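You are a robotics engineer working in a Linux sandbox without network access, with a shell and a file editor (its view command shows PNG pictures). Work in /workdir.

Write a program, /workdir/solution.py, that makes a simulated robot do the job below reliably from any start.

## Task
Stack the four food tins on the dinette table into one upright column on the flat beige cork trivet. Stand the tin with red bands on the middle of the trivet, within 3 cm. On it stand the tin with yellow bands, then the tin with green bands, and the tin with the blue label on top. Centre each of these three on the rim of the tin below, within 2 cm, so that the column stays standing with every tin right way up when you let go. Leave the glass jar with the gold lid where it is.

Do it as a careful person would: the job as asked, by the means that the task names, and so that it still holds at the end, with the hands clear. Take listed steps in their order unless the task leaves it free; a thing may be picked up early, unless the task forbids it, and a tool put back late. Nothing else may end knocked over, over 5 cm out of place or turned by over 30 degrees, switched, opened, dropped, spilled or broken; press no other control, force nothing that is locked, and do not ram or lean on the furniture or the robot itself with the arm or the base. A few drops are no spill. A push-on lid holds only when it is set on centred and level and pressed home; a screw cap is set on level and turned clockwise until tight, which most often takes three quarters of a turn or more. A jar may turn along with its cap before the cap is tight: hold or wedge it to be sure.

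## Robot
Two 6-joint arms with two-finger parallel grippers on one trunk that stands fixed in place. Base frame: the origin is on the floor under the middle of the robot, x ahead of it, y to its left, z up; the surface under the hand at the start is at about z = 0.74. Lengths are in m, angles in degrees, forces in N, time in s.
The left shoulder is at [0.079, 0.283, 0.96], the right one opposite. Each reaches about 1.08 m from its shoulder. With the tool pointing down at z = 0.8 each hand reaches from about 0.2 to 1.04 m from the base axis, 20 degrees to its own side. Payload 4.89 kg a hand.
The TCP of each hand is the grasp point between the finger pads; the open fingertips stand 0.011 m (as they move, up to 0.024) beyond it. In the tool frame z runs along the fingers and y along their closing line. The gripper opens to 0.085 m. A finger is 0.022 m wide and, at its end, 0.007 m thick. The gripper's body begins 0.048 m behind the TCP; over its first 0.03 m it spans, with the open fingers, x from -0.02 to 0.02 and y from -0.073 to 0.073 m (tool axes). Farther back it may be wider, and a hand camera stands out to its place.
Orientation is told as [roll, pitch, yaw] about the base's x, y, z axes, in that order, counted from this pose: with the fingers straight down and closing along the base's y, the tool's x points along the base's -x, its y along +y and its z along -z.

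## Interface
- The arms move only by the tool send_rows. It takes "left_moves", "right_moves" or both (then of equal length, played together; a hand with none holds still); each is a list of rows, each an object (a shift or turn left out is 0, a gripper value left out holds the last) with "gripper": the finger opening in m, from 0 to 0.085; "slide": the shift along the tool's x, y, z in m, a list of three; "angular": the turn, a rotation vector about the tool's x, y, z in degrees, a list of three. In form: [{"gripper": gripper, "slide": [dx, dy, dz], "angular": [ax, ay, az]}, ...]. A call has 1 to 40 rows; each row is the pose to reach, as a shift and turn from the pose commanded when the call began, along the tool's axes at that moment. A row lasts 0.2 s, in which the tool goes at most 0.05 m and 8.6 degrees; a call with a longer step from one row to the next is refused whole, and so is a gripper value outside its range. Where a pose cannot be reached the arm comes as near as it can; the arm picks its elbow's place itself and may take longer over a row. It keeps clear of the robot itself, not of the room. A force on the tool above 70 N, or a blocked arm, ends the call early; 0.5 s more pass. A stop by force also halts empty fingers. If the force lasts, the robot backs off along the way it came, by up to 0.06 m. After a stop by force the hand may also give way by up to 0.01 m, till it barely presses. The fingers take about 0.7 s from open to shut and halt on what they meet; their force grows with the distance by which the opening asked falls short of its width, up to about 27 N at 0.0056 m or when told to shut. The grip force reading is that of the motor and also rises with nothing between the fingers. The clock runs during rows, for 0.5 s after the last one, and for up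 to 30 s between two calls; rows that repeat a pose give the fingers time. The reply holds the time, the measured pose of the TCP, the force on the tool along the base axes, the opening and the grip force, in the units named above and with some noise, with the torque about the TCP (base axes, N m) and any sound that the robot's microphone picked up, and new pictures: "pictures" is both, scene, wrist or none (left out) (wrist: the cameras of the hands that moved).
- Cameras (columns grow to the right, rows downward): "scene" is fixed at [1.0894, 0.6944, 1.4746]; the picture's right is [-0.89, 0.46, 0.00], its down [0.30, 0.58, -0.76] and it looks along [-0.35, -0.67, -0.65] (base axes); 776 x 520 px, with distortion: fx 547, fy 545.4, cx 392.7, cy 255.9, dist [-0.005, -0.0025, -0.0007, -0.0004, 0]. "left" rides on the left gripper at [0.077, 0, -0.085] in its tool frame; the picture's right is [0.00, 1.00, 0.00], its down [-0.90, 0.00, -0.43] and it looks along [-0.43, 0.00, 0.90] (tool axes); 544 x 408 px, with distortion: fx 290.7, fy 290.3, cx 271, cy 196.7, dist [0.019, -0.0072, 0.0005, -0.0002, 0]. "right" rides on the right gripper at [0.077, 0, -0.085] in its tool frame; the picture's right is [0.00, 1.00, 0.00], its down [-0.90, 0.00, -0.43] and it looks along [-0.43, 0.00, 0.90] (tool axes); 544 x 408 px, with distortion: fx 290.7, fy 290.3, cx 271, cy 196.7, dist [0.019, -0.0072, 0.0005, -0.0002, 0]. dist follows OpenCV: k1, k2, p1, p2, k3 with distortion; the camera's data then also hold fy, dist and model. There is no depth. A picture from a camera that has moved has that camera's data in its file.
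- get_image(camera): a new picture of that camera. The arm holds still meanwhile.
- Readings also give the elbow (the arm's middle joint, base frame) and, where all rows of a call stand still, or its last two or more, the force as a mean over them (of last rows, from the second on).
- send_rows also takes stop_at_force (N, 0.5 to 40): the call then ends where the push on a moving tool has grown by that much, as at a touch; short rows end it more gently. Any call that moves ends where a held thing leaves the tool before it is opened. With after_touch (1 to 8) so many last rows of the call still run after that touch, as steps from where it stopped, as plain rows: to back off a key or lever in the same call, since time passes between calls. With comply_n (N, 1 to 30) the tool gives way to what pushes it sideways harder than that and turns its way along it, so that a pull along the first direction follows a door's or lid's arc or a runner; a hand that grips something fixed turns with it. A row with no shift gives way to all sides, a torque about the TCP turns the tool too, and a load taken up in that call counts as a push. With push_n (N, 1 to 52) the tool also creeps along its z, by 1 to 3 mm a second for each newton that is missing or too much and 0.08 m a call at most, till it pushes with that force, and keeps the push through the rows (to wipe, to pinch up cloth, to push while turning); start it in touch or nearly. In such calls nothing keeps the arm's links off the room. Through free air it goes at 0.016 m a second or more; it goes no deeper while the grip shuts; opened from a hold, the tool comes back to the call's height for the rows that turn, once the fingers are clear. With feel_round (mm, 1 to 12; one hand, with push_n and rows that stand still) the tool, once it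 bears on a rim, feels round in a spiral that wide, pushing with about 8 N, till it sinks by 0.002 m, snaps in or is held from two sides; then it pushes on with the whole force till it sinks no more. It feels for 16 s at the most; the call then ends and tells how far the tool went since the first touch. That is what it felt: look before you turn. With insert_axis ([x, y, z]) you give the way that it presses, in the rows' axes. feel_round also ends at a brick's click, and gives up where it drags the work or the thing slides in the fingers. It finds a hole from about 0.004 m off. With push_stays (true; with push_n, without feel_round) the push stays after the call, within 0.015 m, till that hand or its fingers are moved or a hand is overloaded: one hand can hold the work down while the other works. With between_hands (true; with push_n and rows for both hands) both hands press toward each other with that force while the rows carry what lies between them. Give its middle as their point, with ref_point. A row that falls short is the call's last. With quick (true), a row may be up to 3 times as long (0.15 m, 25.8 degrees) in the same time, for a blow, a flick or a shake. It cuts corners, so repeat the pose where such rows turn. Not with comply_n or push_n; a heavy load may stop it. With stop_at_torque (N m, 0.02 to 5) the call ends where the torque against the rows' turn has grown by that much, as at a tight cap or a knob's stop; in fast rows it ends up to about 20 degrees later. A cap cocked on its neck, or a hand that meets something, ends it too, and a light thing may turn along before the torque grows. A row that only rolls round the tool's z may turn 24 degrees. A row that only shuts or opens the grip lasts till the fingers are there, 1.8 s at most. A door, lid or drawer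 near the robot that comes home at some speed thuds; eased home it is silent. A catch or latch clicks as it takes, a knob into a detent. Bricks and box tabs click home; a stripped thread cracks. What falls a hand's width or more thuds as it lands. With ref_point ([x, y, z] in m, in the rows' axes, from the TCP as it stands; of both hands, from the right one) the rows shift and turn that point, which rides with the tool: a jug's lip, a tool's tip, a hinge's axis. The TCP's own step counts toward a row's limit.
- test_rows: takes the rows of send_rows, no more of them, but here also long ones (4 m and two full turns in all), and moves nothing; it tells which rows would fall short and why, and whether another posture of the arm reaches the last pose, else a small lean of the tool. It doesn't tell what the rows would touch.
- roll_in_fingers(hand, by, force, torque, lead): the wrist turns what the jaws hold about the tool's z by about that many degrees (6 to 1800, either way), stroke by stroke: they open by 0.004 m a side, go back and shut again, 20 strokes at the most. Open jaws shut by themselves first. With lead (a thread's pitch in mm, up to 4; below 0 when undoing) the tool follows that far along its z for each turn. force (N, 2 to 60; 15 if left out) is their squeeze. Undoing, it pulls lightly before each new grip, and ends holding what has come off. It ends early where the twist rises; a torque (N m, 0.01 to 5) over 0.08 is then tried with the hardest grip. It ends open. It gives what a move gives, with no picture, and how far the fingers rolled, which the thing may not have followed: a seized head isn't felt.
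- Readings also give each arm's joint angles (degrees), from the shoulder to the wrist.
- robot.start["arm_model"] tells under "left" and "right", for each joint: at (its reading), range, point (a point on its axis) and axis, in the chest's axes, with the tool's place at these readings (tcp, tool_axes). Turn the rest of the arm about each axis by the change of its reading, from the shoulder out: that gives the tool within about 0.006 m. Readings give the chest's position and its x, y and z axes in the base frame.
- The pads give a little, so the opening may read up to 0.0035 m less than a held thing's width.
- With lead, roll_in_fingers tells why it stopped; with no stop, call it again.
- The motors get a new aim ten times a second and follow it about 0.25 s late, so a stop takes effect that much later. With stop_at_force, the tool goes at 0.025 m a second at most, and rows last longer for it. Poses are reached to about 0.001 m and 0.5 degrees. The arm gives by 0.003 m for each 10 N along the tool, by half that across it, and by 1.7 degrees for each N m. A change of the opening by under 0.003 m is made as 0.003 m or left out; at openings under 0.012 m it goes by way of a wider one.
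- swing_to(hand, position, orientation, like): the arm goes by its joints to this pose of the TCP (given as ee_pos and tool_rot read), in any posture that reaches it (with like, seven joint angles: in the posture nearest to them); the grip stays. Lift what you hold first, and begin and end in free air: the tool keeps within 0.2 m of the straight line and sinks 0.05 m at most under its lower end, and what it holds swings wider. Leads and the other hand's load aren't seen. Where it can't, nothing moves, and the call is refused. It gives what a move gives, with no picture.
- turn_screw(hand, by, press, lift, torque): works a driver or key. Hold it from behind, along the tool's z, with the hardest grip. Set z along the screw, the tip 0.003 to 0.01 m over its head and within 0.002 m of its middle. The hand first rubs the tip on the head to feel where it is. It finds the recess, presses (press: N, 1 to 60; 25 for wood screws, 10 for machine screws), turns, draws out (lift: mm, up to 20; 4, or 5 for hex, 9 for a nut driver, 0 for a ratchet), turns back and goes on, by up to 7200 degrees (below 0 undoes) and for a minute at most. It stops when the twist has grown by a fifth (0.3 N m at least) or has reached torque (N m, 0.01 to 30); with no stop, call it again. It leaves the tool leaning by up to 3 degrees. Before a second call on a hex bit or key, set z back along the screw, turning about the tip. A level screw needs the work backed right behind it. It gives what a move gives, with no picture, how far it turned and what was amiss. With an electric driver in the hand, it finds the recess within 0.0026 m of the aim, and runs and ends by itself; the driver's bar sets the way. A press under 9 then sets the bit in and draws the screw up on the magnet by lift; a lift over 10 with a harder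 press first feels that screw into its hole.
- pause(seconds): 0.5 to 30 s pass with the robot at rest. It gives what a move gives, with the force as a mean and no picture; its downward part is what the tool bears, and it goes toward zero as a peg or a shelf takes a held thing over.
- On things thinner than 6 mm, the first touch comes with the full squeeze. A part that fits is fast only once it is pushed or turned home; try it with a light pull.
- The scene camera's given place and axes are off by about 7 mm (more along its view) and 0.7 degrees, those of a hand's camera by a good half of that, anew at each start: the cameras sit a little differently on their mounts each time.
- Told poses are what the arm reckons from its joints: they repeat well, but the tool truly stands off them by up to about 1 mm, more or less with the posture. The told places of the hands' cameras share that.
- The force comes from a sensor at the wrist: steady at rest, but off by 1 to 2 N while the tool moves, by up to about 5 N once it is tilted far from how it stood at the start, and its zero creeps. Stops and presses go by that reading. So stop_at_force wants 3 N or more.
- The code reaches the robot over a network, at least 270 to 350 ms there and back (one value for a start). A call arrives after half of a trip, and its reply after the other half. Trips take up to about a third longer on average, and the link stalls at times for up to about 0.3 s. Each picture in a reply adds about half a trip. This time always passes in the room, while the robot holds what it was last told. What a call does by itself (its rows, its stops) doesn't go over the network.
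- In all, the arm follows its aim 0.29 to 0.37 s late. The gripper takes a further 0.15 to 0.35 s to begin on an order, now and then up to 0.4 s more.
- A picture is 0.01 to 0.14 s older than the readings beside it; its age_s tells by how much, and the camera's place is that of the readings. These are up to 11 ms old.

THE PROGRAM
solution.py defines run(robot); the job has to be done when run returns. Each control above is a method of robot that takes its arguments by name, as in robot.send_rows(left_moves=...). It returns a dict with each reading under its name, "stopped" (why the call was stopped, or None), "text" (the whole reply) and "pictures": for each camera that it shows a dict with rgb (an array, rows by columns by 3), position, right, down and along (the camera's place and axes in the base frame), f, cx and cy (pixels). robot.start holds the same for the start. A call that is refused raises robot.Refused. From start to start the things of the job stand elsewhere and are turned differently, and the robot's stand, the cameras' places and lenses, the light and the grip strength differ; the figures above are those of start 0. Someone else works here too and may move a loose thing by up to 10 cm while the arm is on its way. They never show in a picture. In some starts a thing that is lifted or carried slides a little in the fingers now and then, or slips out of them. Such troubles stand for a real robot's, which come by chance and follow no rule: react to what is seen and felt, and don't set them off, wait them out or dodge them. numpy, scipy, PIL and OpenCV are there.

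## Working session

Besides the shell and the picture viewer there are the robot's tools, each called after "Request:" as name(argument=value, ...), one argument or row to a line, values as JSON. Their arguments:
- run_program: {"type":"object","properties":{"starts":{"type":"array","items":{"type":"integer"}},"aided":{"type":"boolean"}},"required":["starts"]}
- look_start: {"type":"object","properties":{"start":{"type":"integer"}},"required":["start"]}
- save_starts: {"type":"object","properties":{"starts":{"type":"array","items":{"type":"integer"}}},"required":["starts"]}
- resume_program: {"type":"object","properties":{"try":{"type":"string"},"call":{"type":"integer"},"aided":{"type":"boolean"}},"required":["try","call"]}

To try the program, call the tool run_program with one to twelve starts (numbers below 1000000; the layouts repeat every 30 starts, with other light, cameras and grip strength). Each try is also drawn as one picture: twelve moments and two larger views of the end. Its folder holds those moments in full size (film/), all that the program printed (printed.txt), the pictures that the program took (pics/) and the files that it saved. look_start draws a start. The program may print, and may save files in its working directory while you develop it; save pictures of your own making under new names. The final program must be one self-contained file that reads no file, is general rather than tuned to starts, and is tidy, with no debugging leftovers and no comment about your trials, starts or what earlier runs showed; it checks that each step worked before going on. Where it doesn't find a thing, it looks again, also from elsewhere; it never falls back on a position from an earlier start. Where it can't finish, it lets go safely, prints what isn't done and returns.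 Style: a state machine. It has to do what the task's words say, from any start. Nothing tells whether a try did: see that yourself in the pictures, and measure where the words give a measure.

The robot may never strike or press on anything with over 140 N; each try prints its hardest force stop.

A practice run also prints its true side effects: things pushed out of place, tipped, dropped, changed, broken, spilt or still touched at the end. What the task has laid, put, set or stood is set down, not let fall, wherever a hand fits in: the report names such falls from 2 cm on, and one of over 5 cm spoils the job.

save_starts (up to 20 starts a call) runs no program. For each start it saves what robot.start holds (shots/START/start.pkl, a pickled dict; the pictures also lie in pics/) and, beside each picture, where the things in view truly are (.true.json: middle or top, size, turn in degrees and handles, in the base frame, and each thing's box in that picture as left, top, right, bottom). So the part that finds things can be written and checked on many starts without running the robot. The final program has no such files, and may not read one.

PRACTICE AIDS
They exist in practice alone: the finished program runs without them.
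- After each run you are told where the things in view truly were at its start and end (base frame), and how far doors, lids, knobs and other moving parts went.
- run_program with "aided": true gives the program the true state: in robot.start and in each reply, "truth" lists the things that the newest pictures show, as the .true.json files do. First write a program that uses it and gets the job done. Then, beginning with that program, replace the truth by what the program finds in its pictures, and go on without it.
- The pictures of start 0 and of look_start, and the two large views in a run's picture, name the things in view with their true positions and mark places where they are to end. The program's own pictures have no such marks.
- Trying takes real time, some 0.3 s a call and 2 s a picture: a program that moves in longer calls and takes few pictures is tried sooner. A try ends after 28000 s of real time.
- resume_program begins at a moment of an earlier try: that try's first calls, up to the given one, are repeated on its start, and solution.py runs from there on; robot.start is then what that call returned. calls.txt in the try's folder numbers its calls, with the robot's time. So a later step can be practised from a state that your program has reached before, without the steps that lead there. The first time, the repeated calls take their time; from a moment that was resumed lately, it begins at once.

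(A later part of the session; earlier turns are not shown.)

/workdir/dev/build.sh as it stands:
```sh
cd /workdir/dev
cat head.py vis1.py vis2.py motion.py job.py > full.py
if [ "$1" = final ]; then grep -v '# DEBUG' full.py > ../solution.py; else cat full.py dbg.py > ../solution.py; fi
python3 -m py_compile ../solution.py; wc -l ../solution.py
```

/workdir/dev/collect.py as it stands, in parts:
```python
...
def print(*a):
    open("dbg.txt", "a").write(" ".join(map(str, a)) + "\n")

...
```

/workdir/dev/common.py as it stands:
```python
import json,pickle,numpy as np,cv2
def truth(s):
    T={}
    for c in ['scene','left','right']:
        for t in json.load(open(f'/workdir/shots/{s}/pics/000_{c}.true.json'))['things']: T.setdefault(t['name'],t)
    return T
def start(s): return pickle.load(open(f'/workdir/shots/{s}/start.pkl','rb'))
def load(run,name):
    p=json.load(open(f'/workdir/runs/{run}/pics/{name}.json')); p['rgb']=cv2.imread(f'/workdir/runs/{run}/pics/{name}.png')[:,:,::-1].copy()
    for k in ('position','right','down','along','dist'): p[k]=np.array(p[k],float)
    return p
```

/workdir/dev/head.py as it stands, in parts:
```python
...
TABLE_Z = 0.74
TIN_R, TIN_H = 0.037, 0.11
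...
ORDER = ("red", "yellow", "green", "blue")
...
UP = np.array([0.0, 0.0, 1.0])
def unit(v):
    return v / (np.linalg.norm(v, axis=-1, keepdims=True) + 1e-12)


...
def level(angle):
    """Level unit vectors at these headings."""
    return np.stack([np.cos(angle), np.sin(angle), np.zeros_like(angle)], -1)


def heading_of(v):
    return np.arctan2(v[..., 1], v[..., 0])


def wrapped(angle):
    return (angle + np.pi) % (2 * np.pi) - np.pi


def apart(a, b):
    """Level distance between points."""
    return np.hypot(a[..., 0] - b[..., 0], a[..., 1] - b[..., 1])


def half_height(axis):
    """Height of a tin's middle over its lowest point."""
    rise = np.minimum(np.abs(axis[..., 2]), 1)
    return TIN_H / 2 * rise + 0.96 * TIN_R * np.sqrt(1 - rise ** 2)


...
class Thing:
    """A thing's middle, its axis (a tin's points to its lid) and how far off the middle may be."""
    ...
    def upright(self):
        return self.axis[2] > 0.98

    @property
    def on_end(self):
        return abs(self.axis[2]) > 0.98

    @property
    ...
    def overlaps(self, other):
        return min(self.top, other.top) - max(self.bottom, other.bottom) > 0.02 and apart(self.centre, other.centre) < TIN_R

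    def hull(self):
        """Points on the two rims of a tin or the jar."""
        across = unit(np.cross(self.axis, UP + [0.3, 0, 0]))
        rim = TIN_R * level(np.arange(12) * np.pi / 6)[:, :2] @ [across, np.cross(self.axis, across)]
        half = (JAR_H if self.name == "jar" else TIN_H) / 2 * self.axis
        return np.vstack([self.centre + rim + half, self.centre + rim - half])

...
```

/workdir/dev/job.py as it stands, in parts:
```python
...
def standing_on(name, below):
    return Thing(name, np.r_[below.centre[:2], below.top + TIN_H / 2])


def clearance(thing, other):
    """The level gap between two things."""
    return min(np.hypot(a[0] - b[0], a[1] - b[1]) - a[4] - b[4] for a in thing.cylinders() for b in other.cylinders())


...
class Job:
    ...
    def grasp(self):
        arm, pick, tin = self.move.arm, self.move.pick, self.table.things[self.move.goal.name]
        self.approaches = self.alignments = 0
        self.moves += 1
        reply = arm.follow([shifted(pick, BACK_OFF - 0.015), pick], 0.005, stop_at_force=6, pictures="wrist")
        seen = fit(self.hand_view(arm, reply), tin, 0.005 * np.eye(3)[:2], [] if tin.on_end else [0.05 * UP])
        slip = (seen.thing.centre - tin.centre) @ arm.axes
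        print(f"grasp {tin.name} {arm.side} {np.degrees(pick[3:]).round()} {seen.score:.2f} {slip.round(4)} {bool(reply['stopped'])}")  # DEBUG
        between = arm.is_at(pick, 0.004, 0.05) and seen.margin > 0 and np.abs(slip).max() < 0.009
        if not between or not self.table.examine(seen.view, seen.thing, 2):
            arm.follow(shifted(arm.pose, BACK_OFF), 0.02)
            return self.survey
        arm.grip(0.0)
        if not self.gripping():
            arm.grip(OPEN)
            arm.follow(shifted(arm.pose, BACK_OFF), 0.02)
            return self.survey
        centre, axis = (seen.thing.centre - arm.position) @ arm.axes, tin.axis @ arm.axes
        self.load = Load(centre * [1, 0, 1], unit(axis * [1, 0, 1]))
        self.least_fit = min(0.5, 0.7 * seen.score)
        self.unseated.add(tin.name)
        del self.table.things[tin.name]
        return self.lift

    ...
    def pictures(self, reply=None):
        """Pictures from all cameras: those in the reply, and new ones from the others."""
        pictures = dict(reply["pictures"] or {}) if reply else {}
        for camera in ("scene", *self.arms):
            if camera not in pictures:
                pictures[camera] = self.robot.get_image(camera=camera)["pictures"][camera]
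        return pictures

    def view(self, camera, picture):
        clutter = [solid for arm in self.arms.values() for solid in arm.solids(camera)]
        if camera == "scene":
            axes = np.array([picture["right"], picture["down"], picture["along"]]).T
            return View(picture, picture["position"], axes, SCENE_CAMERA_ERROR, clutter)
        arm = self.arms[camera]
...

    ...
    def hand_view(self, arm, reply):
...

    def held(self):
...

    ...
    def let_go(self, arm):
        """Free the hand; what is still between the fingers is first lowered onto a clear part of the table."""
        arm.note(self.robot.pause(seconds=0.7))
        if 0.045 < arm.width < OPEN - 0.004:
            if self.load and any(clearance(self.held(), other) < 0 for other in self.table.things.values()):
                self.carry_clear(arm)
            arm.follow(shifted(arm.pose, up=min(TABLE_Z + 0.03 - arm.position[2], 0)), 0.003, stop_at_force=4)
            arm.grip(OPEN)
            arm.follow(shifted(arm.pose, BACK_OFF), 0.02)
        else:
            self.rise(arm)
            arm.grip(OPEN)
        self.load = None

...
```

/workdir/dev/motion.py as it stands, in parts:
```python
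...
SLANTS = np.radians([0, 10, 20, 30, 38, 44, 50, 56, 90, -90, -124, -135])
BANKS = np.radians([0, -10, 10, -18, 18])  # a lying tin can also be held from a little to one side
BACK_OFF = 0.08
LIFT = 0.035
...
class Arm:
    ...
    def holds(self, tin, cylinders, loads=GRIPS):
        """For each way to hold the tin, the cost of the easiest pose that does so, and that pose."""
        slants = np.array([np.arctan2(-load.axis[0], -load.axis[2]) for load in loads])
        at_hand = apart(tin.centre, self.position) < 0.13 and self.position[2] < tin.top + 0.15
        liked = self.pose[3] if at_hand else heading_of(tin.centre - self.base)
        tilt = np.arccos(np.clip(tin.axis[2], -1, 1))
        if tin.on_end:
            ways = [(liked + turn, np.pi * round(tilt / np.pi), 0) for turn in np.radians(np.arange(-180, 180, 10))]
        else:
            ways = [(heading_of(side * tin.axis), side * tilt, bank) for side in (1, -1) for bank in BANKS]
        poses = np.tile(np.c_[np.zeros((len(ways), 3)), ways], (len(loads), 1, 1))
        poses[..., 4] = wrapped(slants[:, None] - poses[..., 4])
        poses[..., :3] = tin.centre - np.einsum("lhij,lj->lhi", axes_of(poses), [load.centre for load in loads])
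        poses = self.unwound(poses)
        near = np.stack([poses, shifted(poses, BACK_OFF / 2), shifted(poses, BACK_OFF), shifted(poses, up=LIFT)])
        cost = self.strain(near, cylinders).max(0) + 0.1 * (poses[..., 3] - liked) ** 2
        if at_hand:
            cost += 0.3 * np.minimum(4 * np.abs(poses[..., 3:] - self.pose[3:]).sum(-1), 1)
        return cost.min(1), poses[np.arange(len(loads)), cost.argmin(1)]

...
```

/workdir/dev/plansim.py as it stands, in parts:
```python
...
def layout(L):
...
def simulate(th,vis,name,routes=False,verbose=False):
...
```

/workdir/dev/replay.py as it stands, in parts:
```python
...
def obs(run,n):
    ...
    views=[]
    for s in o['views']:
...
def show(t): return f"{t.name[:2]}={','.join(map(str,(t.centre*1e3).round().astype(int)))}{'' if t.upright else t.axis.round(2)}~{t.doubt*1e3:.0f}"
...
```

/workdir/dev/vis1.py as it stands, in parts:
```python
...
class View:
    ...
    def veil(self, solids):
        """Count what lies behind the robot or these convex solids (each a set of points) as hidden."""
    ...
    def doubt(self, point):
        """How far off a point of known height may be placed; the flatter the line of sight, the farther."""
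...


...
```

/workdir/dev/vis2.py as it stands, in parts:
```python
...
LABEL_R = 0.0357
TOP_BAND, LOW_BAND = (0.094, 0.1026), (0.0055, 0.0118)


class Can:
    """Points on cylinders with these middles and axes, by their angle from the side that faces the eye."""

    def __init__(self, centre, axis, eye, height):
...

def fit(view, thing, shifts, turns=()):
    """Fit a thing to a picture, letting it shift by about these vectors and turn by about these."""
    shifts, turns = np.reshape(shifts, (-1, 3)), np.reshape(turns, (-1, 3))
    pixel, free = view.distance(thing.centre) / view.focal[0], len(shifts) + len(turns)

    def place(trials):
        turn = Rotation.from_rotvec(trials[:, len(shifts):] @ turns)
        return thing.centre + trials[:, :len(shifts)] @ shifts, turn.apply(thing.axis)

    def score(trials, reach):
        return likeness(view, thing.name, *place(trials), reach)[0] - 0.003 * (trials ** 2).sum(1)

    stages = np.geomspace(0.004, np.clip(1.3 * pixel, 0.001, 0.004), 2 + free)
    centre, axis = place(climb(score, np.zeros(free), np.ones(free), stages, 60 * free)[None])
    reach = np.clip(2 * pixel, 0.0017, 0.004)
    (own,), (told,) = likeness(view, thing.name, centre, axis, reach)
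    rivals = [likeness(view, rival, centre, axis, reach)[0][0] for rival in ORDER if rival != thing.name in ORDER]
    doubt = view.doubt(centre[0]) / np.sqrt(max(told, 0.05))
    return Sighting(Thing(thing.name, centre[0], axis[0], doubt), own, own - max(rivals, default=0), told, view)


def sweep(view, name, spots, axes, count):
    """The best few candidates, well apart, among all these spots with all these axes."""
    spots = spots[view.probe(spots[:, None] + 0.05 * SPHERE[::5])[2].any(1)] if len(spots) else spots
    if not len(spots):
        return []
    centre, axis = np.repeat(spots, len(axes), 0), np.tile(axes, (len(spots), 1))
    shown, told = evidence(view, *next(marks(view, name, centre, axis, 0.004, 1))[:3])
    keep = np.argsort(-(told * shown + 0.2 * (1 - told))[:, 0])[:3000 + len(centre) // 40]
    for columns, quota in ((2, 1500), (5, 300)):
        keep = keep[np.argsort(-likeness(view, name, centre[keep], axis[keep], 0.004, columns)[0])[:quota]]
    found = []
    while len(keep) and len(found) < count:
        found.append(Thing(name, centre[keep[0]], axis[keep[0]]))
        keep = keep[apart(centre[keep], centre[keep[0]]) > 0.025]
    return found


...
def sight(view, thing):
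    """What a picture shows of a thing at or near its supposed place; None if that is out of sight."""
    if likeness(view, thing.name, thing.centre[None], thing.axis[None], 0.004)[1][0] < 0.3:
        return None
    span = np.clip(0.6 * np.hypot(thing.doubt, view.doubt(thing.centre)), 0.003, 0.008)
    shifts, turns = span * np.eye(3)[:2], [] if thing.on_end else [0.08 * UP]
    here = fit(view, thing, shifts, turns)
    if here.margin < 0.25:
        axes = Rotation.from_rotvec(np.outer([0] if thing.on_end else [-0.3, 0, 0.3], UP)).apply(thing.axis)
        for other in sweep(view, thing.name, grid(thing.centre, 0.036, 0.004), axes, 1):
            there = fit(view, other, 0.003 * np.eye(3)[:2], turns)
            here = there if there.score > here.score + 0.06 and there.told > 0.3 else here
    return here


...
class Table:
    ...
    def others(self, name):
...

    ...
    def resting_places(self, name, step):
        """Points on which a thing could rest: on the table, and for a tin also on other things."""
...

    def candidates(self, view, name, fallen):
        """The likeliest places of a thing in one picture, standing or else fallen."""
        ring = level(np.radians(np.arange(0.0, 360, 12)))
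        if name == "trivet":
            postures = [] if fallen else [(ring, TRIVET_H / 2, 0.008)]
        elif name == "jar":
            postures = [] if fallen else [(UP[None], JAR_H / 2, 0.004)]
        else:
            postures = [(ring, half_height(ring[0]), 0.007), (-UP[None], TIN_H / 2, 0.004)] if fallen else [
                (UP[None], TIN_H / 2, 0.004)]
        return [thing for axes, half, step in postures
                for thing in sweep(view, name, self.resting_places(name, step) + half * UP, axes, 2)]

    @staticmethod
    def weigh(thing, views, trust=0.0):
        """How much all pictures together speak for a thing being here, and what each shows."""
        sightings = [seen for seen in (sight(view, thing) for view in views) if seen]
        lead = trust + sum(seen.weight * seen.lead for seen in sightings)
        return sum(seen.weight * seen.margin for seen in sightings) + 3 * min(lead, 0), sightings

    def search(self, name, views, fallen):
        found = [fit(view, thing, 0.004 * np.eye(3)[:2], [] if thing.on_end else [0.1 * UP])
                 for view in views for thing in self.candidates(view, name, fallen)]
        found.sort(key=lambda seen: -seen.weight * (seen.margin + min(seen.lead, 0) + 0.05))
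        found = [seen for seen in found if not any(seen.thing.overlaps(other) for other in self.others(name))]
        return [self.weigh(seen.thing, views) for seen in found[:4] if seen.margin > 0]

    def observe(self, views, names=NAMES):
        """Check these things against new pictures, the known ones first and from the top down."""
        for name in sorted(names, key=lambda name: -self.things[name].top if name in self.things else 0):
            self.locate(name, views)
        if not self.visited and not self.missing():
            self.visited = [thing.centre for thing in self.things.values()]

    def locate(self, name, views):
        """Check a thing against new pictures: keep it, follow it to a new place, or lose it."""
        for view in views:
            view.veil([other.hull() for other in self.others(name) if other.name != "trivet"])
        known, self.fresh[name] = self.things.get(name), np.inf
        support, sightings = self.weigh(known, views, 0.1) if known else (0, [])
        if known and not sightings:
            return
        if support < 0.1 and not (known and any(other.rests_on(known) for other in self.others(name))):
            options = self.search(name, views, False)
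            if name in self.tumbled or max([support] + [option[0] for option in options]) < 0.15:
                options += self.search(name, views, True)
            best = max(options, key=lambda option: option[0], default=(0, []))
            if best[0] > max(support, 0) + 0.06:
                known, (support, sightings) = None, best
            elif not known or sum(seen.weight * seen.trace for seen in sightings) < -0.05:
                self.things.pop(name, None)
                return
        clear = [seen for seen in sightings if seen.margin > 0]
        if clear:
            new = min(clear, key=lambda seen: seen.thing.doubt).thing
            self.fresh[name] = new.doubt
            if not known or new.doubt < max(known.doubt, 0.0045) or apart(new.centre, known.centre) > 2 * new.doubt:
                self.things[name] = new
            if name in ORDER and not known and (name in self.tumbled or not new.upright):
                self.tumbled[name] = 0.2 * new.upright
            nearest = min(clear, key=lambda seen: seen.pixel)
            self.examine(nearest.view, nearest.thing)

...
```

View /workdir/dev/a.png

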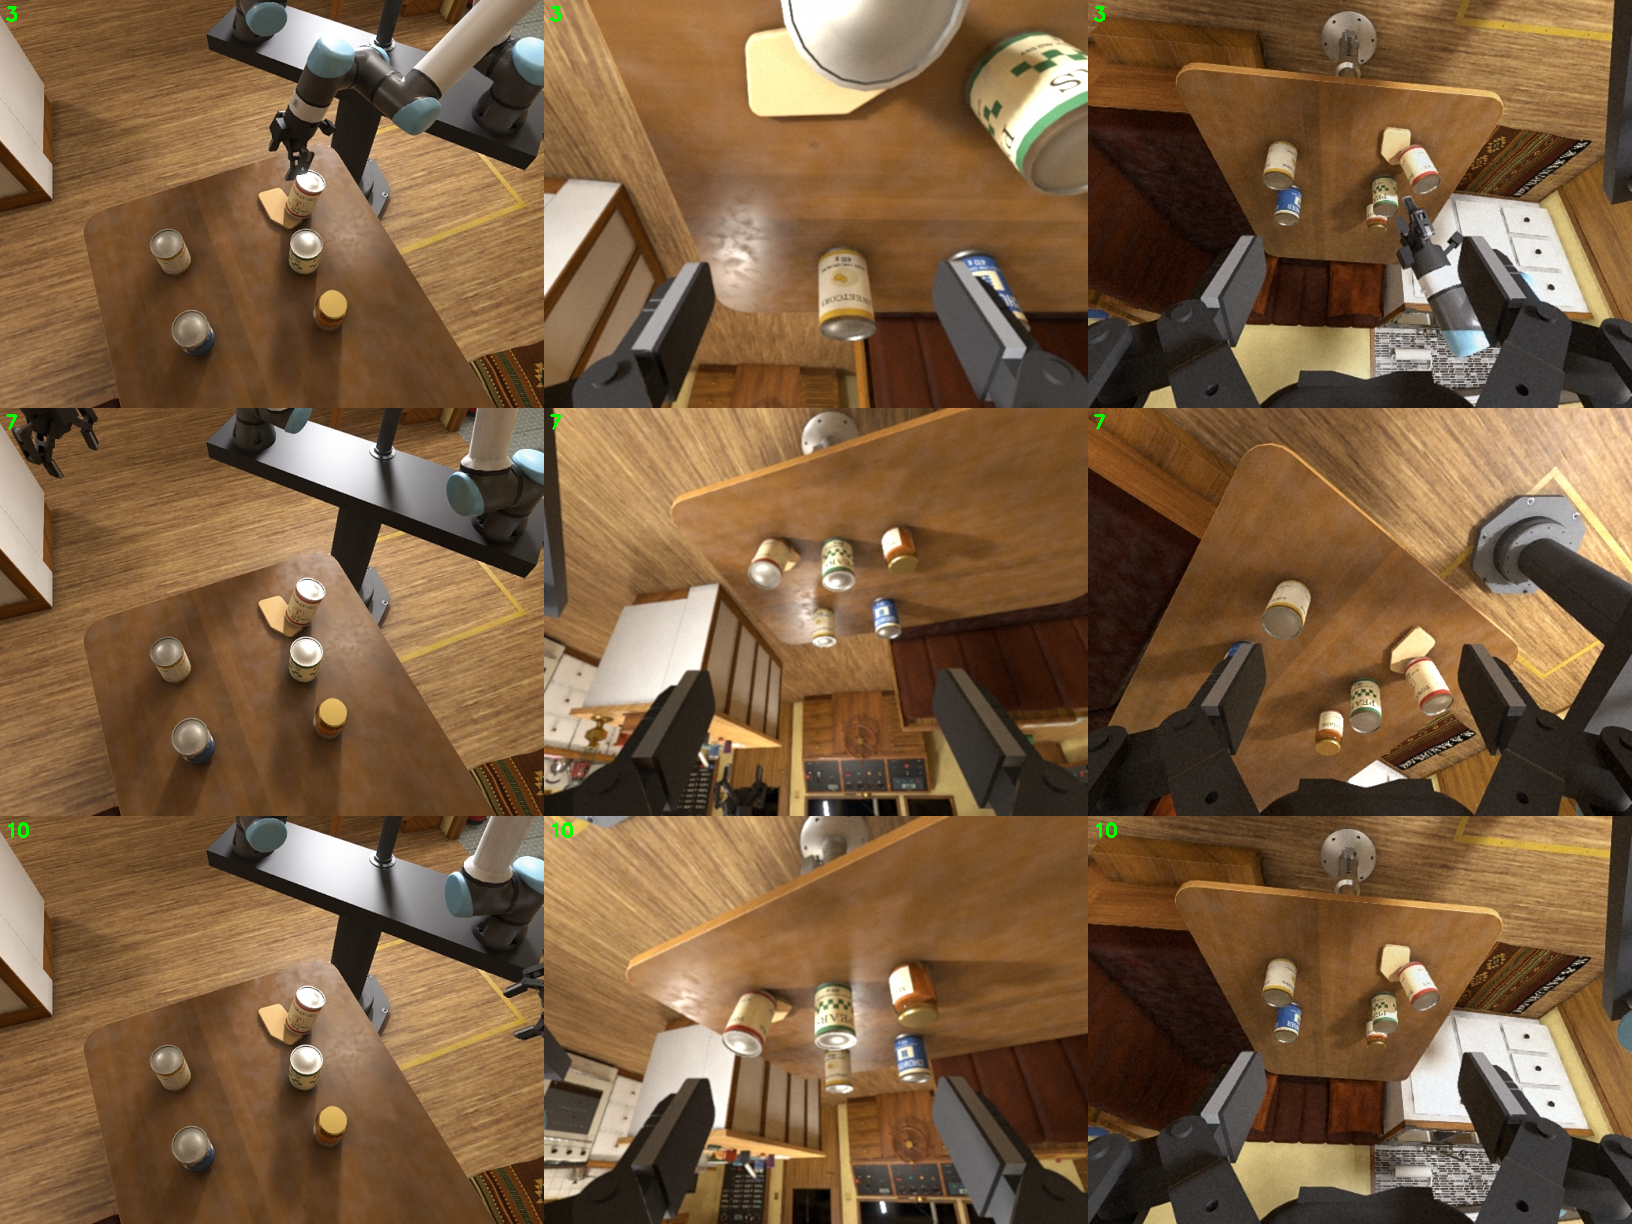

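```bash
cd /workdir/dev; mkdir -p v2 && cp head.py vis1.py vis2.py motion.py job.py v2/ && python3 - <<'E'
import re
def sub(f,a,b,n=1):
    s=open(f).read(); assert s.count(a)==n,(f,a,s.count(a)); open(f,'w').write(s.replace(a,b))
sub('head.py','return self.axis[2] > 0.98\n','return self.axis[2] > 0.995\n')
sub('head.py','''        return abs(self.axis[2]) > 0.98
''','''        return abs(self.axis[2]) > 0.995

    @property
    def propped(self):
        """Whether it neither stands nor lies flat, as a tin with one side on the trivet's edge."""
        return abs(self.axis[2]) > 0.05 and not self.on_end

    @property
    def pivots(self):
        """The axes about which it could be turned and still rest as it does."""
        across = unit(np.cross(UP, self.axis))
        return np.array([] if self.on_end else [across, np.cross(across, self.axis)] if self.propped else [UP])
''')
sub('head.py','''def heading_of(v):''','''def tilted(tilts, step):
    """Unit vectors at these angles from the vertical, every step degrees round it."""
    ring = level(np.radians(np.arange(0.0, 360, step)))
    return np.vstack([np.sin(tilt) * ring + np.cos(tilt) * UP for tilt in np.radians(tilts)])


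def heading_of(v):''')
sub('head.py','''        return min(self.top, other.top) - max(self.bottom, other.bottom) > 0.02 and apart(self.centre, other.centre) < TIN_R
''','''        shared = min(self.top, other.top) - max(self.bottom, other.bottom)
        return shared > 0.02 and apart(self.centre, other.centre) < TIN_R
''')
sub('vis2.py','''def fit(view, thing, shifts, turns=()):
    """Fit a thing to a picture, letting it shift by about these vectors and turn by about these."""
''','''def fit(view, thing, shifts, turns, resting=False):
    """Fit a thing to a picture, letting it shift by about these vectors and turn by about these."""
''')
sub('vis2.py','''        turn = Rotation.from_rotvec(trials[:, len(shifts):] @ turns)
        return thing.centre + trials[:, :len(shifts)] @ shifts, turn.apply(thing.axis)
''','''        axis = Rotation.from_rotvec(trials[:, len(shifts):] @ turns).apply(thing.axis)
        rise = resting * (half_height(axis) - half_height(thing.axis))
        return thing.centre + trials[:, :len(shifts)] @ shifts + np.outer(rise, UP), axis
''')
sub('vis2.py','''def sweep(view,''','''def fit_resting(view, thing, span):
    """Fit a thing that stays on what it rests on, letting it shift by about span."""
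    return fit(view, thing, span * np.eye(3)[:2], 0.08 * thing.pivots, resting=True)


def sweep(view,''')
sub('vis2.py','''    span = np.clip(0.6 * np.hypot(thing.doubt, view.doubt(thing.centre)), 0.003, 0.008)
    shifts, turns = span * np.eye(3)[:2], [] if thing.on_end else [0.08 * UP]
    here = fit(view, thing, shifts, turns)
''','''    here = fit_resting(view, thing, np.clip(0.6 * np.hypot(thing.doubt, view.doubt(thing.centre)), 0.003, 0.008))
''')
sub('vis2.py','there = fit(view, other, 0.003 * np.eye(3)[:2], turns)','there = fit_resting(view, other, 0.003)')
s=open('vis2.py').read()
a=s.index('    def candidates(self'); b=s.index('    @staticmethod\n    def weigh')
s=s[:a]+'''    def candidates(self, view, name, posture):
        """The likeliest places of a thing in one picture."""
        found = []
        for axes, step in POSTURES[posture]:
            places = self.resting_places(name, step)
            if posture == "propped":
                places = places[(places[:, 2] == TABLE_Z) & (apart(places, self.things["trivet"].centre) < 0.125)]
            found += sweep(view, name, places - Thing(name, np.zeros(3), axes[0]).bottom * UP, axes, 2)
        return found

'''+s[b:]
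a=s.index('    def search(self'); b=s.index('    def observe(self')
s=s[:a]+'''    def search(self, name, views, posture):
        """The best few places of a thing in this posture, each as weighed by all pictures."""
        found = [fit_resting(view, thing, 0.004) for view in views for thing in self.candidates(view, name, posture)]
        found.sort(key=lambda seen: -seen.weight * (seen.margin + min(seen.lead, 0) + 0.05))
        found = [seen for seen in found if seen.thing.propped == (posture == "propped")
                 and not any(seen.thing.overlaps(other) for other in self.others(name))]
        return [self.weigh(seen.thing, views) for seen in found[:4] if seen.margin > 0]

    def options(self, name, views, support):
        """Where else a thing may be; for a tin that has fallen or is not found standing, in any posture."""
        options = self.search(name, views, "flat" if name == "trivet" else "standing")
        if name in ORDER and (name in self.tumbled or max([support] + [option[0] for option in options]) < 0.15):
            options += self.search(name, views, "fallen")
            if "trivet" in self.things:
                options += [(0.85 * worth, sightings) for worth, sightings in self.search(name, views, "propped")]
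        return options

'''+s[b:]
open('vis2.py','w').write(s)
sub('vis2.py','''            options = self.search(name, views, False)
            if name in self.tumbled or max([support] + [option[0] for option in options]) < 0.15:
                options += self.search(name, views, True)
            best = max(options, key=lambda option: option[0], default=(0, []))
''','''            best = max(self.options(name, views, support), key=lambda option: option[0], default=(0, []))
''')
sub('vis2.py','0.2 * new.upright','0.2 * (new.axis[2] > 0.7)')
sub('vis2.py','''TOP_BAND, LOW_BAND = (0.094, 0.1026), (0.0055, 0.0118)
''','''TOP_BAND, LOW_BAND = (0.094, 0.1026), (0.0055, 0.0118)
# The axes to try for each way of resting, with the step between the places to try.
POSTURES = {"flat": [(tilted([90], 12), 0.008)], "standing": [(UP[None], 0.004)],
            "fallen": [(tilted([90], 12), 0.007), (-UP[None], 0.004)],
            "propped": [(tilted([14], 30), 0.005), (tilted([166], 30), 0.005), (tilted([81, 99], 12), 0.007)]}
''')
sub('motion.py','''BANKS = np.radians([0, -10, 10, -18, 18])  # a lying tin can also be held from a little to one side
''','''MOST_BANK = np.radians(19)
''')
sub('motion.py','''        tilt = np.arccos(np.clip(tin.axis[2], -1, 1))
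        if tin.on_end:
            ways = [(liked + turn, np.pi * round(tilt / np.pi), 0) for turn in np.radians(np.arange(-180, 180, 10))]
        else:
            ways = [(heading_of(side * tin.axis), side * tilt, bank) for side in (1, -1) for bank in BANKS]
        poses = np.tile(np.c_[np.zeros((len(ways), 3)), ways], (len(loads), 1, 1))
        poses[..., 4] = wrapped(slants[:, None] - poses[..., 4])
''','''        line = unit(np.cross(tin.axis, level(liked) if abs(tin.axis[2]) > 0.7 else UP))
        lines = Rotation.from_rotvec(np.outer(np.radians(np.arange(0, 360, 9)), tin.axis)).apply(line)
        lines = lines[np.abs(lines[:, 2]) < np.sin(MOST_BANK)]  # along which the fingers could close
        heading = heading_of(lines) - np.pi / 2
        tilt = np.arctan2(level(heading) @ tin.axis, np.cross(level(heading), lines) @ tin.axis)
        poses = np.tile(np.c_[np.zeros((len(lines), 3)), heading, tilt, np.arcsin(lines[:, 2])], (len(loads), 1, 1))
        poses[..., 4] = wrapped(slants[:, None] - tilt)
''')
sub('job.py','seen = fit(self.hand_view(arm, reply), tin, 0.005 * np.eye(3)[:2], [] if tin.on_end else [0.05 * UP])','seen = fit_resting(self.hand_view(arm, reply), tin, 0.005)')
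sub('job.py','arm.axes, tin.axis @ arm.axes','arm.axes, seen.thing.axis @ arm.axes')
E
sh build.sh
cat > prop.py <<'E'
from replay import *
import time
run,name=sys.argv[1],sys.argv[2]
for n in map(int,sys.argv[3:]):
    T,views,o=obs(run,n); t=time.time()
    T.things.pop(name,None)
    for v in views: v.veil([x.hull() for x in T.others(name) if x.name!='trivet'])
    print('obs',n)
    for w,ss in sorted(T.options(name,views,0),key=lambda o:-o[0])[:5]:
        print('   %.2f'%w, [show(s.thing)+' %.2f'%s.score for s in ss])
    T.locate(name,views); print(' ->',show(T.things[name]) if name in T.things else None,T.tumbled,round(time.time()-t,1))
E
python3 prop.py 013_start95 red 3 4 7 8 10
```

```text
1312 ../solution.py
obs 3
   0.27 ['re=577,50,803[-0.25  0.16  0.95]~21 0.58', 're=593,42,803[-0.22  0.16  0.96]~12 0.67']
   0.27 ['re=577,51,803[-0.26  0.14  0.96]~21 0.57', 're=594,42,803[-0.22  0.16  0.96]~12 0.67']
   0.23 ['re=580,51,803[ 0.26 -0.14 -0.96]~21 0.57', 're=593,39,802[ 0.23 -0.13 -0.96]~12 0.58']
   0.22 ['re=580,51,803[ 0.25 -0.14 -0.96]~21 0.57', 're=593,39,802[ 0.23 -0.13 -0.96]~12 0.58']
   0.00 ['re=558,58,795~22 0.37', 're=580,61,795~13 0.37']
 -> re=593,42,803[-0.22  0.16  0.96]~12 {'red': np.float64(0.2)} 16.1
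obs 4
   0.31 ['re=577,51,803[-0.26  0.14  0.96]~21 0.57', 're=590,48,802[-0.22  0.11  0.97]~11 0.46', 're=594,42,803[-0.22  0.16  0.96]~12 0.68']
   0.31 ['re=577,51,803[-0.26  0.14  0.96]~21 0.56', 're=590,48,802[-0.22  0.11  0.97]~11 0.46', 're=594,41,803[-0.23  0.16  0.96]~12 0.68']
   0.25 ['re=580,51,803[ 0.25 -0.14 -0.96]~20 0.57', 're=590,51,802[ 0.23 -0.11 -0.97]~11 0.41', 're=593,39,802[ 0.23 -0.13 -0.96]~12 0.58']
   0.24 ['re=580,51,803[ 0.25 -0.14 -0.96]~20 0.57', 're=590,51,802[ 0.22 -0.11 -0.97]~11 0.41', 're=593,39,802[ 0.23 -0.13 -0.96]~12 0.58']
   -0.02 ['re=557,59,795~22 0.36', 're=577,52,795~10 0.34', 're=580,61,795~13 0.37']
 -> re=590,48,802[-0.22  0.11  0.97]~11 {'red': np.float64(0.2)} 18.1
obs 7
   0.34 ['re=577,51,803[-0.26  0.14  0.96]~21 0.56', 're=589,47,802[-0.22  0.11  0.97]~11 0.46', 're=594,42,803[-0.24  0.17  0.96]~11 0.74']
   0.32 ['re=586,52,805[-0.38  0.12  0.92]~20 0.52', 're=590,48,802[-0.22  0.11  0.97]~11 0.47', 're=594,42,803[-0.24  0.17  0.96]~11 0.74']
   0.27 ['re=580,51,803[ 0.25 -0.14 -0.96]~20 0.57', 're=590,51,802[ 0.23 -0.11 -0.97]~11 0.40', 're=596,40,803[ 0.23 -0.14 -0.96]~11 0.64']
   0.27 ['re=580,51,803[ 0.25 -0.14 -0.96]~20 0.57', 're=590,51,802[ 0.23 -0.11 -0.97]~11 0.40', 're=596,40,803[ 0.24 -0.14 -0.96]~11 0.64']
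   0.03 ['re=558,58,795~22 0.36', 're=578,51,795~10 0.35', 're=576,63,795~12 0.47']
 -> re=589,47,802[-0.22  0.11  0.97]~11 {'red': np.float64(0.2)} 18.6
obs 8
   0.25 ['re=577,51,803[-0.26  0.14  0.95]~21 0.56', 're=589,46,803[-0.25  0.12  0.96]~9 0.34', 're=593,41,803[-0.22  0.17  0.96]~12 0.67']
   0.25 ['re=577,51,803[-0.26  0.14  0.96]~21 0.57', 're=588,46,802[-0.24  0.12  0.96]~9 0.33', 're=593,41,803[-0.23  0.16  0.96]~12 0.67']
   0.22 ['re=580,51,803[ 0.25 -0.14 -0.96]~20 0.57', 're=589,45,803[ 0.27 -0.14 -0.95]~10 0.34', 're=594,38,803[ 0.25 -0.14 -0.96]~12 0.58']
   0.22 ['re=580,51,803[ 0.25 -0.14 -0.96]~20 0.57', 're=589,45,803[ 0.27 -0.14 -0.95]~10 0.34', 're=594,37,803[ 0.25 -0.14 -0.96]~12 0.58']
   -0.22 ['re=651,465,776[-0.64  0.77  0.  ]~20 0.09', 're=662,462,776[-0.66  0.75  0.  ]~9 0.37', 're=651,464,776[-0.63  0.78  0.  ]~26 0.10']
 -> re=593,41,803[-0.22  0.17  0.96]~12 {'red': np.float64(0.2)} 19.1
obs 10
   0.47 ['re=577,51,803[-0.25  0.14  0.96]~21 0.57', 're=590,48,802[-0.23  0.13  0.97]~12 0.70', 're=594,41,803[-0.23  0.16  0.96]~12 0.67']
   0.47 ['re=577,51,803[-0.26  0.14  0.96]~21 0.57', 're=590,47,802[-0.23  0.12  0.97]~12 0.70', 're=594,41,803[-0.23  0.16  0.96]~12 0.67']
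   0.46 ['re=577,51,803[-0.26  0.14  0.96]~21 0.57', 're=590,48,802[-0.23  0.12  0.97]~12 0.69', 're=594,42,803[-0.23  0.15  0.96]~12 0.67']
   0.37 ['re=580,51,803[ 0.25 -0.14 -0.96]~20 0.57', 're=590,52,803[ 0.23 -0.14 -0.96]~12 0.60', 're=594,38,803[ 0.24 -0.13 -0.96]~12 0.59']
   0.04 ['re=557,59,795~22 0.36', 're=575,49,795~12 0.43', 're=582,60,795~13 0.39']
 -> re=594,41,803[-0.23  0.16  0.96]~12 {'red': np.float64(0.2)} 19.3
```

Request:
resume_program(
  try="013_start95",
  call=16,
)

```text
start 95: the program ran to its end; ended at 314 s after 83 calls; force stops 0; side effects: none; picture: runs/014_start95/film.png
truly, at the start (base frame, m): tomatoes tin middle [0.549, 0.176, 0.795], turned 19.0 degrees; cork trivet middle [0.628, -0.004, 0.746], turned 66.0 degrees; sweetcorn tin middle [0.89, -0.162, 0.795], turned -33.0 degrees; pears tin middle [0.735, 0.118, 0.795], turned 121.0 degrees; chowder tin middle [1.021, -0.004, 0.795], turned 158.0 degrees; marmalade jar middle [0.83, 0.231, 0.79], turned -45.0 degrees
truly, at the end (base frame, m): tomatoes tin middle [0.628, -0.012, 0.807], turned 2.0 degrees; cork trivet middle [0.631, -0.009, 0.746], turned 64.0 degrees; sweetcorn tin middle [0.628, -0.012, 0.917], turned -15.0 degrees; pears tin middle [0.627, -0.012, 1.027], turned 107.0 degrees; chowder tin middle [0.628, -0.01, 1.137], turned 173.0 degrees
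Done: the four tins stand in one column on the trivet. Off centre: red 1 mm, yellow 2 mm, green 0 mm, blue 1 mm.
```

```bash
cd /workdir/runs; cat 014_start95/dbg.txt | cut -c1-200; ls 014_start95
```

```text
  obs1 RED? ye=888,-159,795~11/11 gr=732,118,795~6/6 bl=1012,1,795~18/18 ja=828,233,790~10/10 tr=627,-19,746~11/11 
[begin 28.2s] 
[choose 0.0s] 
[search 0.0s] 
  obs2 re=589,46,802[-0.22  0.13  0.97]~11/11 ye=888,-159,795~11/13 gr=732,118,795~6/11 bl=1012,1,795~18/18 ja=828,233,790~10/10 tr=627,-19,746~11/11 {'red': 0.2}
[choose 0.6s] red right [ 41.  25. -14.] -> re=810,-20,795~0
[approach 0.4s] 
  obs3 re=591,43,803[-0.24  0.15  0.96]~4/4 ye=888,-159,795~11/19 gr=732,118,795~6/11 bl=1012,1,795~18/18 ja=828,233,790~10/10 tr=626,-12,746~6/6 {'red': 0.5}
[choose 0.7s] red right [ 42.  25. -16.] -> re=810,-20,795~0
grasp red right [ 42.  25. -16.] 0.82 [-0.0006  0.0004  0.0001] False
   held 0.59 [13.6 -0.  26.6] 2.2 w 0.0716 t 130.6
[lift 0.5s] 
[recover 0.5s] 
  obs4 re=811,-18,795~4/4 ye=889,-163,795~6/6 gr=735,117,795~6/6 bl=1020,-5,795~11/11 ja=832,229,790~10/10 tr=626,-12,746~7/11 {'red': 0.3}
[choose 0.0s] red right [28. 20.  0.] -> trivet
[approach 0.3s] 
  obs5 re=811,-18,795~4/4 ye=889,-163,795~6/7 gr=735,117,795~6/6 bl=1020,-5,795~11/12 ja=832,229,790~10/10 tr=626,-12,746~7/11 {'red': 0.7}
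[choose 0.0s] red right [28. 20.  0.] -> trivet
grasp red right [28. 20.  0.] 0.81 [-0.0005  0.0004  0.0002] False
   held 0.80 [ 0.5  0.  -0.5] 0.3 w 0.0708 t 172.1
[lift 0.5s] 
   held 0.80 [ 0.2  0.  -0.5] 0.4 w 0.0708 t 175.8
  obs6 tr=627,-12,746~6/6 {'red': 2.0}
[carry 1.3s] 
   held 0.79 [ 0.4  0.  -0.5] 0.5 w 0.0708 t 181.2
lower red dz 0.0000 gap -0.0001 off 0.0004 tilt 0.2 True
  obs7 re=627,-12,807~4/4 ye=889,-163,795~6/16 gr=735,117,795~6/10 bl=1020,-5,795~11/18 ja=832,229,790~10/10 tr=627,-12,746~6/6 {'red': 2.0}
[choose 0.1s] yellow right [17. 20.  0.] -> red
[approach 0.4s] 
  obs8 re=627,-12,807~4/12 ye=889,-162,795~4/4 gr=735,117,795~6/11 bl=1020,-5,795~11/12 ja=832,229,790~10/10 tr=627,-12,746~6/14 {'red': 2.0}
[choose 0.1s] yellow right [17. 20.  0.] -> red
grasp yellow right [17. 20.  0.] 0.78 [-0.0003 -0.      0.0001] False
   held 0.81 [ 0.7 -0.  -1.2] 0.3 w 0.0737 t 204.7
[lift 0.5s] 
   held 0.67 [ 0.8  0.  -1.4] 0.5 w 0.0737 t 209.3
  obs9 re=627,-13,807~4/4 tr=627,-12,746~6/14 {'red': 2.0}
[carry 1.5s] 
   held 0.69 [ 0.8  0.  -1.3] 0.6 w 0.0737 t 214.8
lower yellow dz 0.0001 gap -0.0000 off 0.0006 tilt 0.2 True
  obs10 re=627,-13,807~4/5 ye=626,-13,917~4/4 gr=735,117,795~6/11 bl=1020,-5,795~11/18 ja=832,229,790~10/10 tr=627,-12,746~6/8 {'red': 2.0}
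[choose 0.1s] green left [-24.  20.   0.] -> yellow
[approach 0.7s] 
  obs11 re=627,-13,807~4/13 ye=626,-13,917~4/13 gr=733,118,795~4/4 bl=1020,-5,795~11/15 ja=828,231,790~6/6 tr=627,-12,746~6/7 {'red': 2.0}
[choose 0.1s] green left [-24.  20.   0.] -> yellow
grasp green left [-24.  20.   0.] 0.76 [ 0.0001  0.0003 -0.0001] False
   held 0.77 [ 0.1 -0.  -2.2] -0.7 w 0.0705 t 249.7
[lift 0.5s] 
   held 0.77 [-0.4  0.  -0.7] -0.2 w 0.0705 t 254.5
  obs12 re=627,-13,807~4/13 ye=626,-12,917~4/4 tr=627,-12,746~6/18 {'red': 2.0}
[carry 1.8s] 
   held 0.80 [-0.3 -0.  -1. ] -0.0 w 0.0705 t 260.5
lower green dz -0.0003 gap -0.0005 off 0.0006 tilt 0.3 True
  obs13 re=627,-13,807~4/13 ye=626,-12,917~4/14 gr=626,-11,1027~4/4 bl=1015,-3,795~10/10 ja=828,231,790~6/17 tr=627,-12,746~6/7 {'red': 2.0}
[choose 0.1s] blue right [24. 50.  0.] -> green
[approach 0.7s] 
  obs14 re=627,-13,807~4/13 ye=626,-12,917~4/15 gr=626,-11,1027~4/17 bl=1020,-5,795~7/7 ja=828,231,790~6/10 tr=627,-12,746~6/14 {'red': 2.0}
[choose 0.1s] blue right [24. 50.  0.] -> green
grasp blue right [24. 50.  0.] 0.87 [ 0.0001  0.0003 -0.0001] False
   held 0.92 [-0.9  0.  -0.9] 0.1 w 0.0731 t 289.6
[lift 0.5s] 
   held 0.93 [-0.5  0.  -2.2] -1.5 w 0.0725 t 296.0
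  obs15 re=627,-13,807~4/13 ye=626,-12,917~4/15 gr=626,-11,1027~4/17 tr=627,-12,746~6/14 {'red': 2.0}
[carry 1.8s] 
   held 0.92 [-0.4  0.  -1.1] -0.6 w 0.0725 t 301.8
lower blue dz 0.0001 gap 0.0000 off 0.0005 tilt 0.1 True
  obs16 re=627,-13,807~4/13 ye=626,-12,917~4/15 gr=626,-11,1027~4/8 bl=626,-11,1137~3/7 ja=828,231,790~6/10 tr=627,-12,746~6/14 {'red': 2.0}
[choose 0.0s] blue right [24. 50.  0.] -> green
[finish 0.4s] 
  obs17 re=627,-13,807~4/13 ye=626,-12,917~4/14 gr=626,-11,1027~4/17 bl=626,-11,1137~3/21 ja=828,231,790~6/10 tr=627,-12,746~6/14 {'red': 2.0}
[choose 0.0s] blue right [24. 50.  0.] -> green
Done: the four tins stand in one column on the trivet. Off centre: red 1 mm, yellow 2 mm, green 0 mm, blue 1 mm.
[finish 0.0s] 
calls.txt
dbg.txt
film
film.png
obs001.pkl
obs002.pkl
obs003.pkl
obs004.pkl
obs005.pkl
obs006.pkl
obs007.pkl
obs008.pkl
obs009.pkl
obs010.pkl
obs011.pkl
obs012.pkl
obs013.pkl
obs014.pkl
obs015.pkl
obs016.pkl
obs017.pkl
pics
printed.txt
solution.py
```

```bash
cd /workdir/dev; cat plansim.py | head -80; diff <(cat head.py vis1.py vis2.py motion.py job.py) full.py && echo same
```

```text
import sys,os,pickle,time
os.environ['OMP_NUM_THREADS']='1'; os.environ['OPENBLAS_NUM_THREADS']='1'
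exec(open(os.environ.get('SRC','/workdir/dev/full.py')).read())
from common import start,truth
if os.environ.get('PATCH'): exec(os.environ['PATCH'])
class R0: start=start(0)
J=Job(R0)
KEY={'tomatoes tin':'red','sweetcorn tin':'yellow','pears tin':'green','chowder tin':'blue','cork trivet':'trivet'}
def layout(L):
    th=layout0(L); th["jar"]=Thing("jar",pickle.load(open("/workdir/dev/jars.pkl","rb"))[L],UP.copy(),.007); return th
def layout0(L):
    th={}
    for k,t in truth(L).items():
        n=KEY.get(k,'jar'); th[n]=Thing(n,np.array(t['centre'],float),level(np.radians(np.array(float(t['yaw'])))) if n=='trivet' else UP.copy(),0.005)
    return th
def seg_gap(a,b):
    def pts(t):
        if t.name=='trivet': return t.centre+np.outer(np.linspace(-.033,.033,7),t.axis),.039
        if t.on_end: return t.centre[None],.036
        side=np.cross(UP,t.axis); g=np.array([[u,v] for u in np.linspace(-.055,.055,12) for v in np.linspace(-.036,.036,9)])
        return t.centre+g@[t.axis,side],0
    (p,r),(q,s)=pts(a),pts(b)
    return apart(p[:,None],q[None]).min()-r-s
def case(i):
    rnd=np.random.default_rng(i); L=i%30; th=layout(L); vis=[t.centre for t in th.values()]
    k=rnd.integers(4); below=th['trivet']
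    for n in ORDER[:k]: th[n]=below=standing_on(n,below); below.doubt=.004
    n=ORDER[k]
    while 1:
        p=th[n].centre+rnd.uniform(.1,.9)*(below.centre-th[n].centre)+rnd.normal(0,.06,3)
        ax=level(np.array(rnd.uniform(0,2*np.pi))) if not os.environ.get('FLIP') else -UP
        t=Thing(n,np.r_[p[:2],TABLE_Z+half_height(ax)],ax,.004)
        if all(seg_gap(t,o)>0.002 for o in th.values() if o.name!=n): break
    th[n]=t
    return th,vis,n
def put(arm,pose):
    arm.pose=np.array(pose); arm.position=arm.pose[:3].copy(); arm.axes=axes_of(arm.pose)
def simulate(th,vis,name,routes=False,verbose=False):
    J.table.things=dict(th); J.table.visited=vis; J.load=None
    for a in J.arms.values(): put(a,J.outlook(a,LOOKOUTS[0]))
    log=[]
    for step in range(14):
        col=J.column()
        if name in [c.name for c in col]: return step,log
        m=J.move=J.plan(col)
        if not m: return -1,log
        log.append((m.goal.name,m.arm.side,np.degrees(m.pick[3:]).round().tolist(),m.goal.centre.round(2).tolist(),m.goal.axis.round(1).tolist()))
        for a in J.arms.values():
            if a is not m.arm: put(a,J.outlook(a,LOOKOUTS[0]))
        if routes and m.arm.route(shifted(m.pick,BACK_OFF),J.obstacles(m.arm)) is None: return -3,log
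        t=J.table.things.pop(m.goal.name); put(m.arm,m.pick)
        J.load=Load((t.centre-m.arm.position)@m.arm.axes,t.axis@m.arm.axes)
        put(m.arm,shifted(m.pick,up=LIFT)); pose=J.placing()
        if pose is None: return -4,log
        if routes and m.arm.route(shifted(pose,up=LIFT),J.obstacles(m.arm),J.load,J.hazard) is None: return -5,log
        J.load=None; J.table.things[t.name]=Thing(t.name,m.goal.centre,m.goal.axis,.003); put(m.arm,shifted(pose,BACK_OFF))
    return -2,log
def one(i):
    th,vis,n=case(i); t=time.process_time(); r,log=simulate(th,vis,n,routes=bool(os.environ.get('ROUTES')))
    return i,r,log,min(seg_gap(th[n],o) for o in th.values() if o.name!=n),th[n].centre,time.process_time()-t
if __name__=='__main__':
    from multiprocessing import Pool
    from collections import Counter
    ids=list(range(int(sys.argv[1]))) if len(sys.argv)==2 else list(map(int,sys.argv[2:]))
    R=Pool(2).map(one,ids,1)
    print(sorted(Counter(r[1] for r in R).items()),'cpu',np.mean([r[5] for r in R]).round(1),np.max([r[5] for r in R]).round(1))
    for r in R:
        if r[1]<0 or len(ids)<8: print(r[0],r[1],'gap',round(r[3],3),r[4][:2].round(2),r[2][:3])
same
```

```bash
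cd /workdir/dev; python3 - <<'E'
def sub(f,a,b,n=1):
    s=open(f).read(); assert s.count(a)==n,(f,a,s.count(a)); open(f,'w').write(s.replace(a,b))
sub('job.py','clearance(self.held(), other) < 0 for other in self.table.things.values()','clearance(self.held(), other) < 0 for other in self.table.others("trivet")')
E
sh build.sh; cat v2/head.py v2/vis1.py v2/vis2.py v2/motion.py v2/job.py > v2/full.py
time python3 plansim.py 120 | cut -c1-220; time SRC=/workdir/dev/v2/full.py python3 plansim.py 120 | cut -c1-220
```

```text
1312 ../solution.py
[(-1, 2), (2, 68), (3, 47), (4, 1), (6, 1), (9, 1)] cpu 1.6 17.9
26 -1 gap 0.029 [0.99 0.14] []
91 -1 gap 0.015 [0.97 0.07] []
[(-1, 2), (2, 68), (3, 47), (4, 1), (6, 1), (9, 1)] cpu 1.5 15.9
26 -1 gap 0.029 [0.99 0.14] []
91 -1 gap 0.015 [0.97 0.07] []
real	1m36.838s
user	3m9.472s
sys	0m0.184s

real	1m31.627s
user	2m59.219s
sys	0m0.222s
```

```bash
cd /workdir/dev; cat > ps3.py <<'E'
import plansim as P
from plansim import *
def case(i):
    rnd=np.random.default_rng(i); L=i%30; th=layout(L); vis=[t.centre for t in th.values()]
    k=rnd.integers(4); below=tr=th['trivet']
    for n in ORDER[:k]: th[n]=below=standing_on(n,below); below.doubt=.004
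    n=ORDER[k]
    for _ in range(1000):
        a=np.array(rnd.uniform(0,2*np.pi)); d=level(a); tilt=np.radians(rnd.choice([rnd.uniform(10,20),rnd.uniform(160,170),rnd.uniform(77,84),rnd.uniform(96,103)]))
        r=1/np.hypot(d@tr.axis/.07,d@np.cross(UP,tr.axis)/.04)
        lying=abs(np.cos(tilt))<.5
        ax=np.sin(tilt)*d*np.sign(np.cos(tilt))*(-1 if lying else 1)+np.cos(tilt)*UP
        p=tr.centre+d*(r+(.03 if lying else .025))
        t=Thing(n,np.r_[p[:2],TABLE_Z+half_height(ax)],ax,.004)
        if all(apart(t.centre,o.centre)>(.094 if lying else .085) for o in th.values() if o.name not in(n,'trivet')): break
    th[n]=t
    return th,vis,n
def one(i):
    th,vis,n=case(i); r,log=simulate(th,vis,n,routes=True)
    return i,r,log,th[n].axis.round(2),th[n].centre.round(2)
if __name__=='__main__':
    from multiprocessing import Pool
    from collections import Counter
    R=Pool(2).map(one,range(90),1)
    print(sorted(Counter(r[1] for r in R).items()))
    for r in R:
        if r[1]<0: print(r[0],r[1],r[3],r[4],r[2][:3])
E
time python3 ps3.py | cut -c1-250
```

```text
[(-1, 1), (2, 32), (3, 44), (4, 2), (5, 2), (6, 3), (7, 2), (8, 3), (9, 1)]
58 -1 [-0.28  0.09 -0.95] [ 1.07 -0.11  0.8 ] []
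real	3m35.783s
user	7m2.927s
sys	0m0.209s
```

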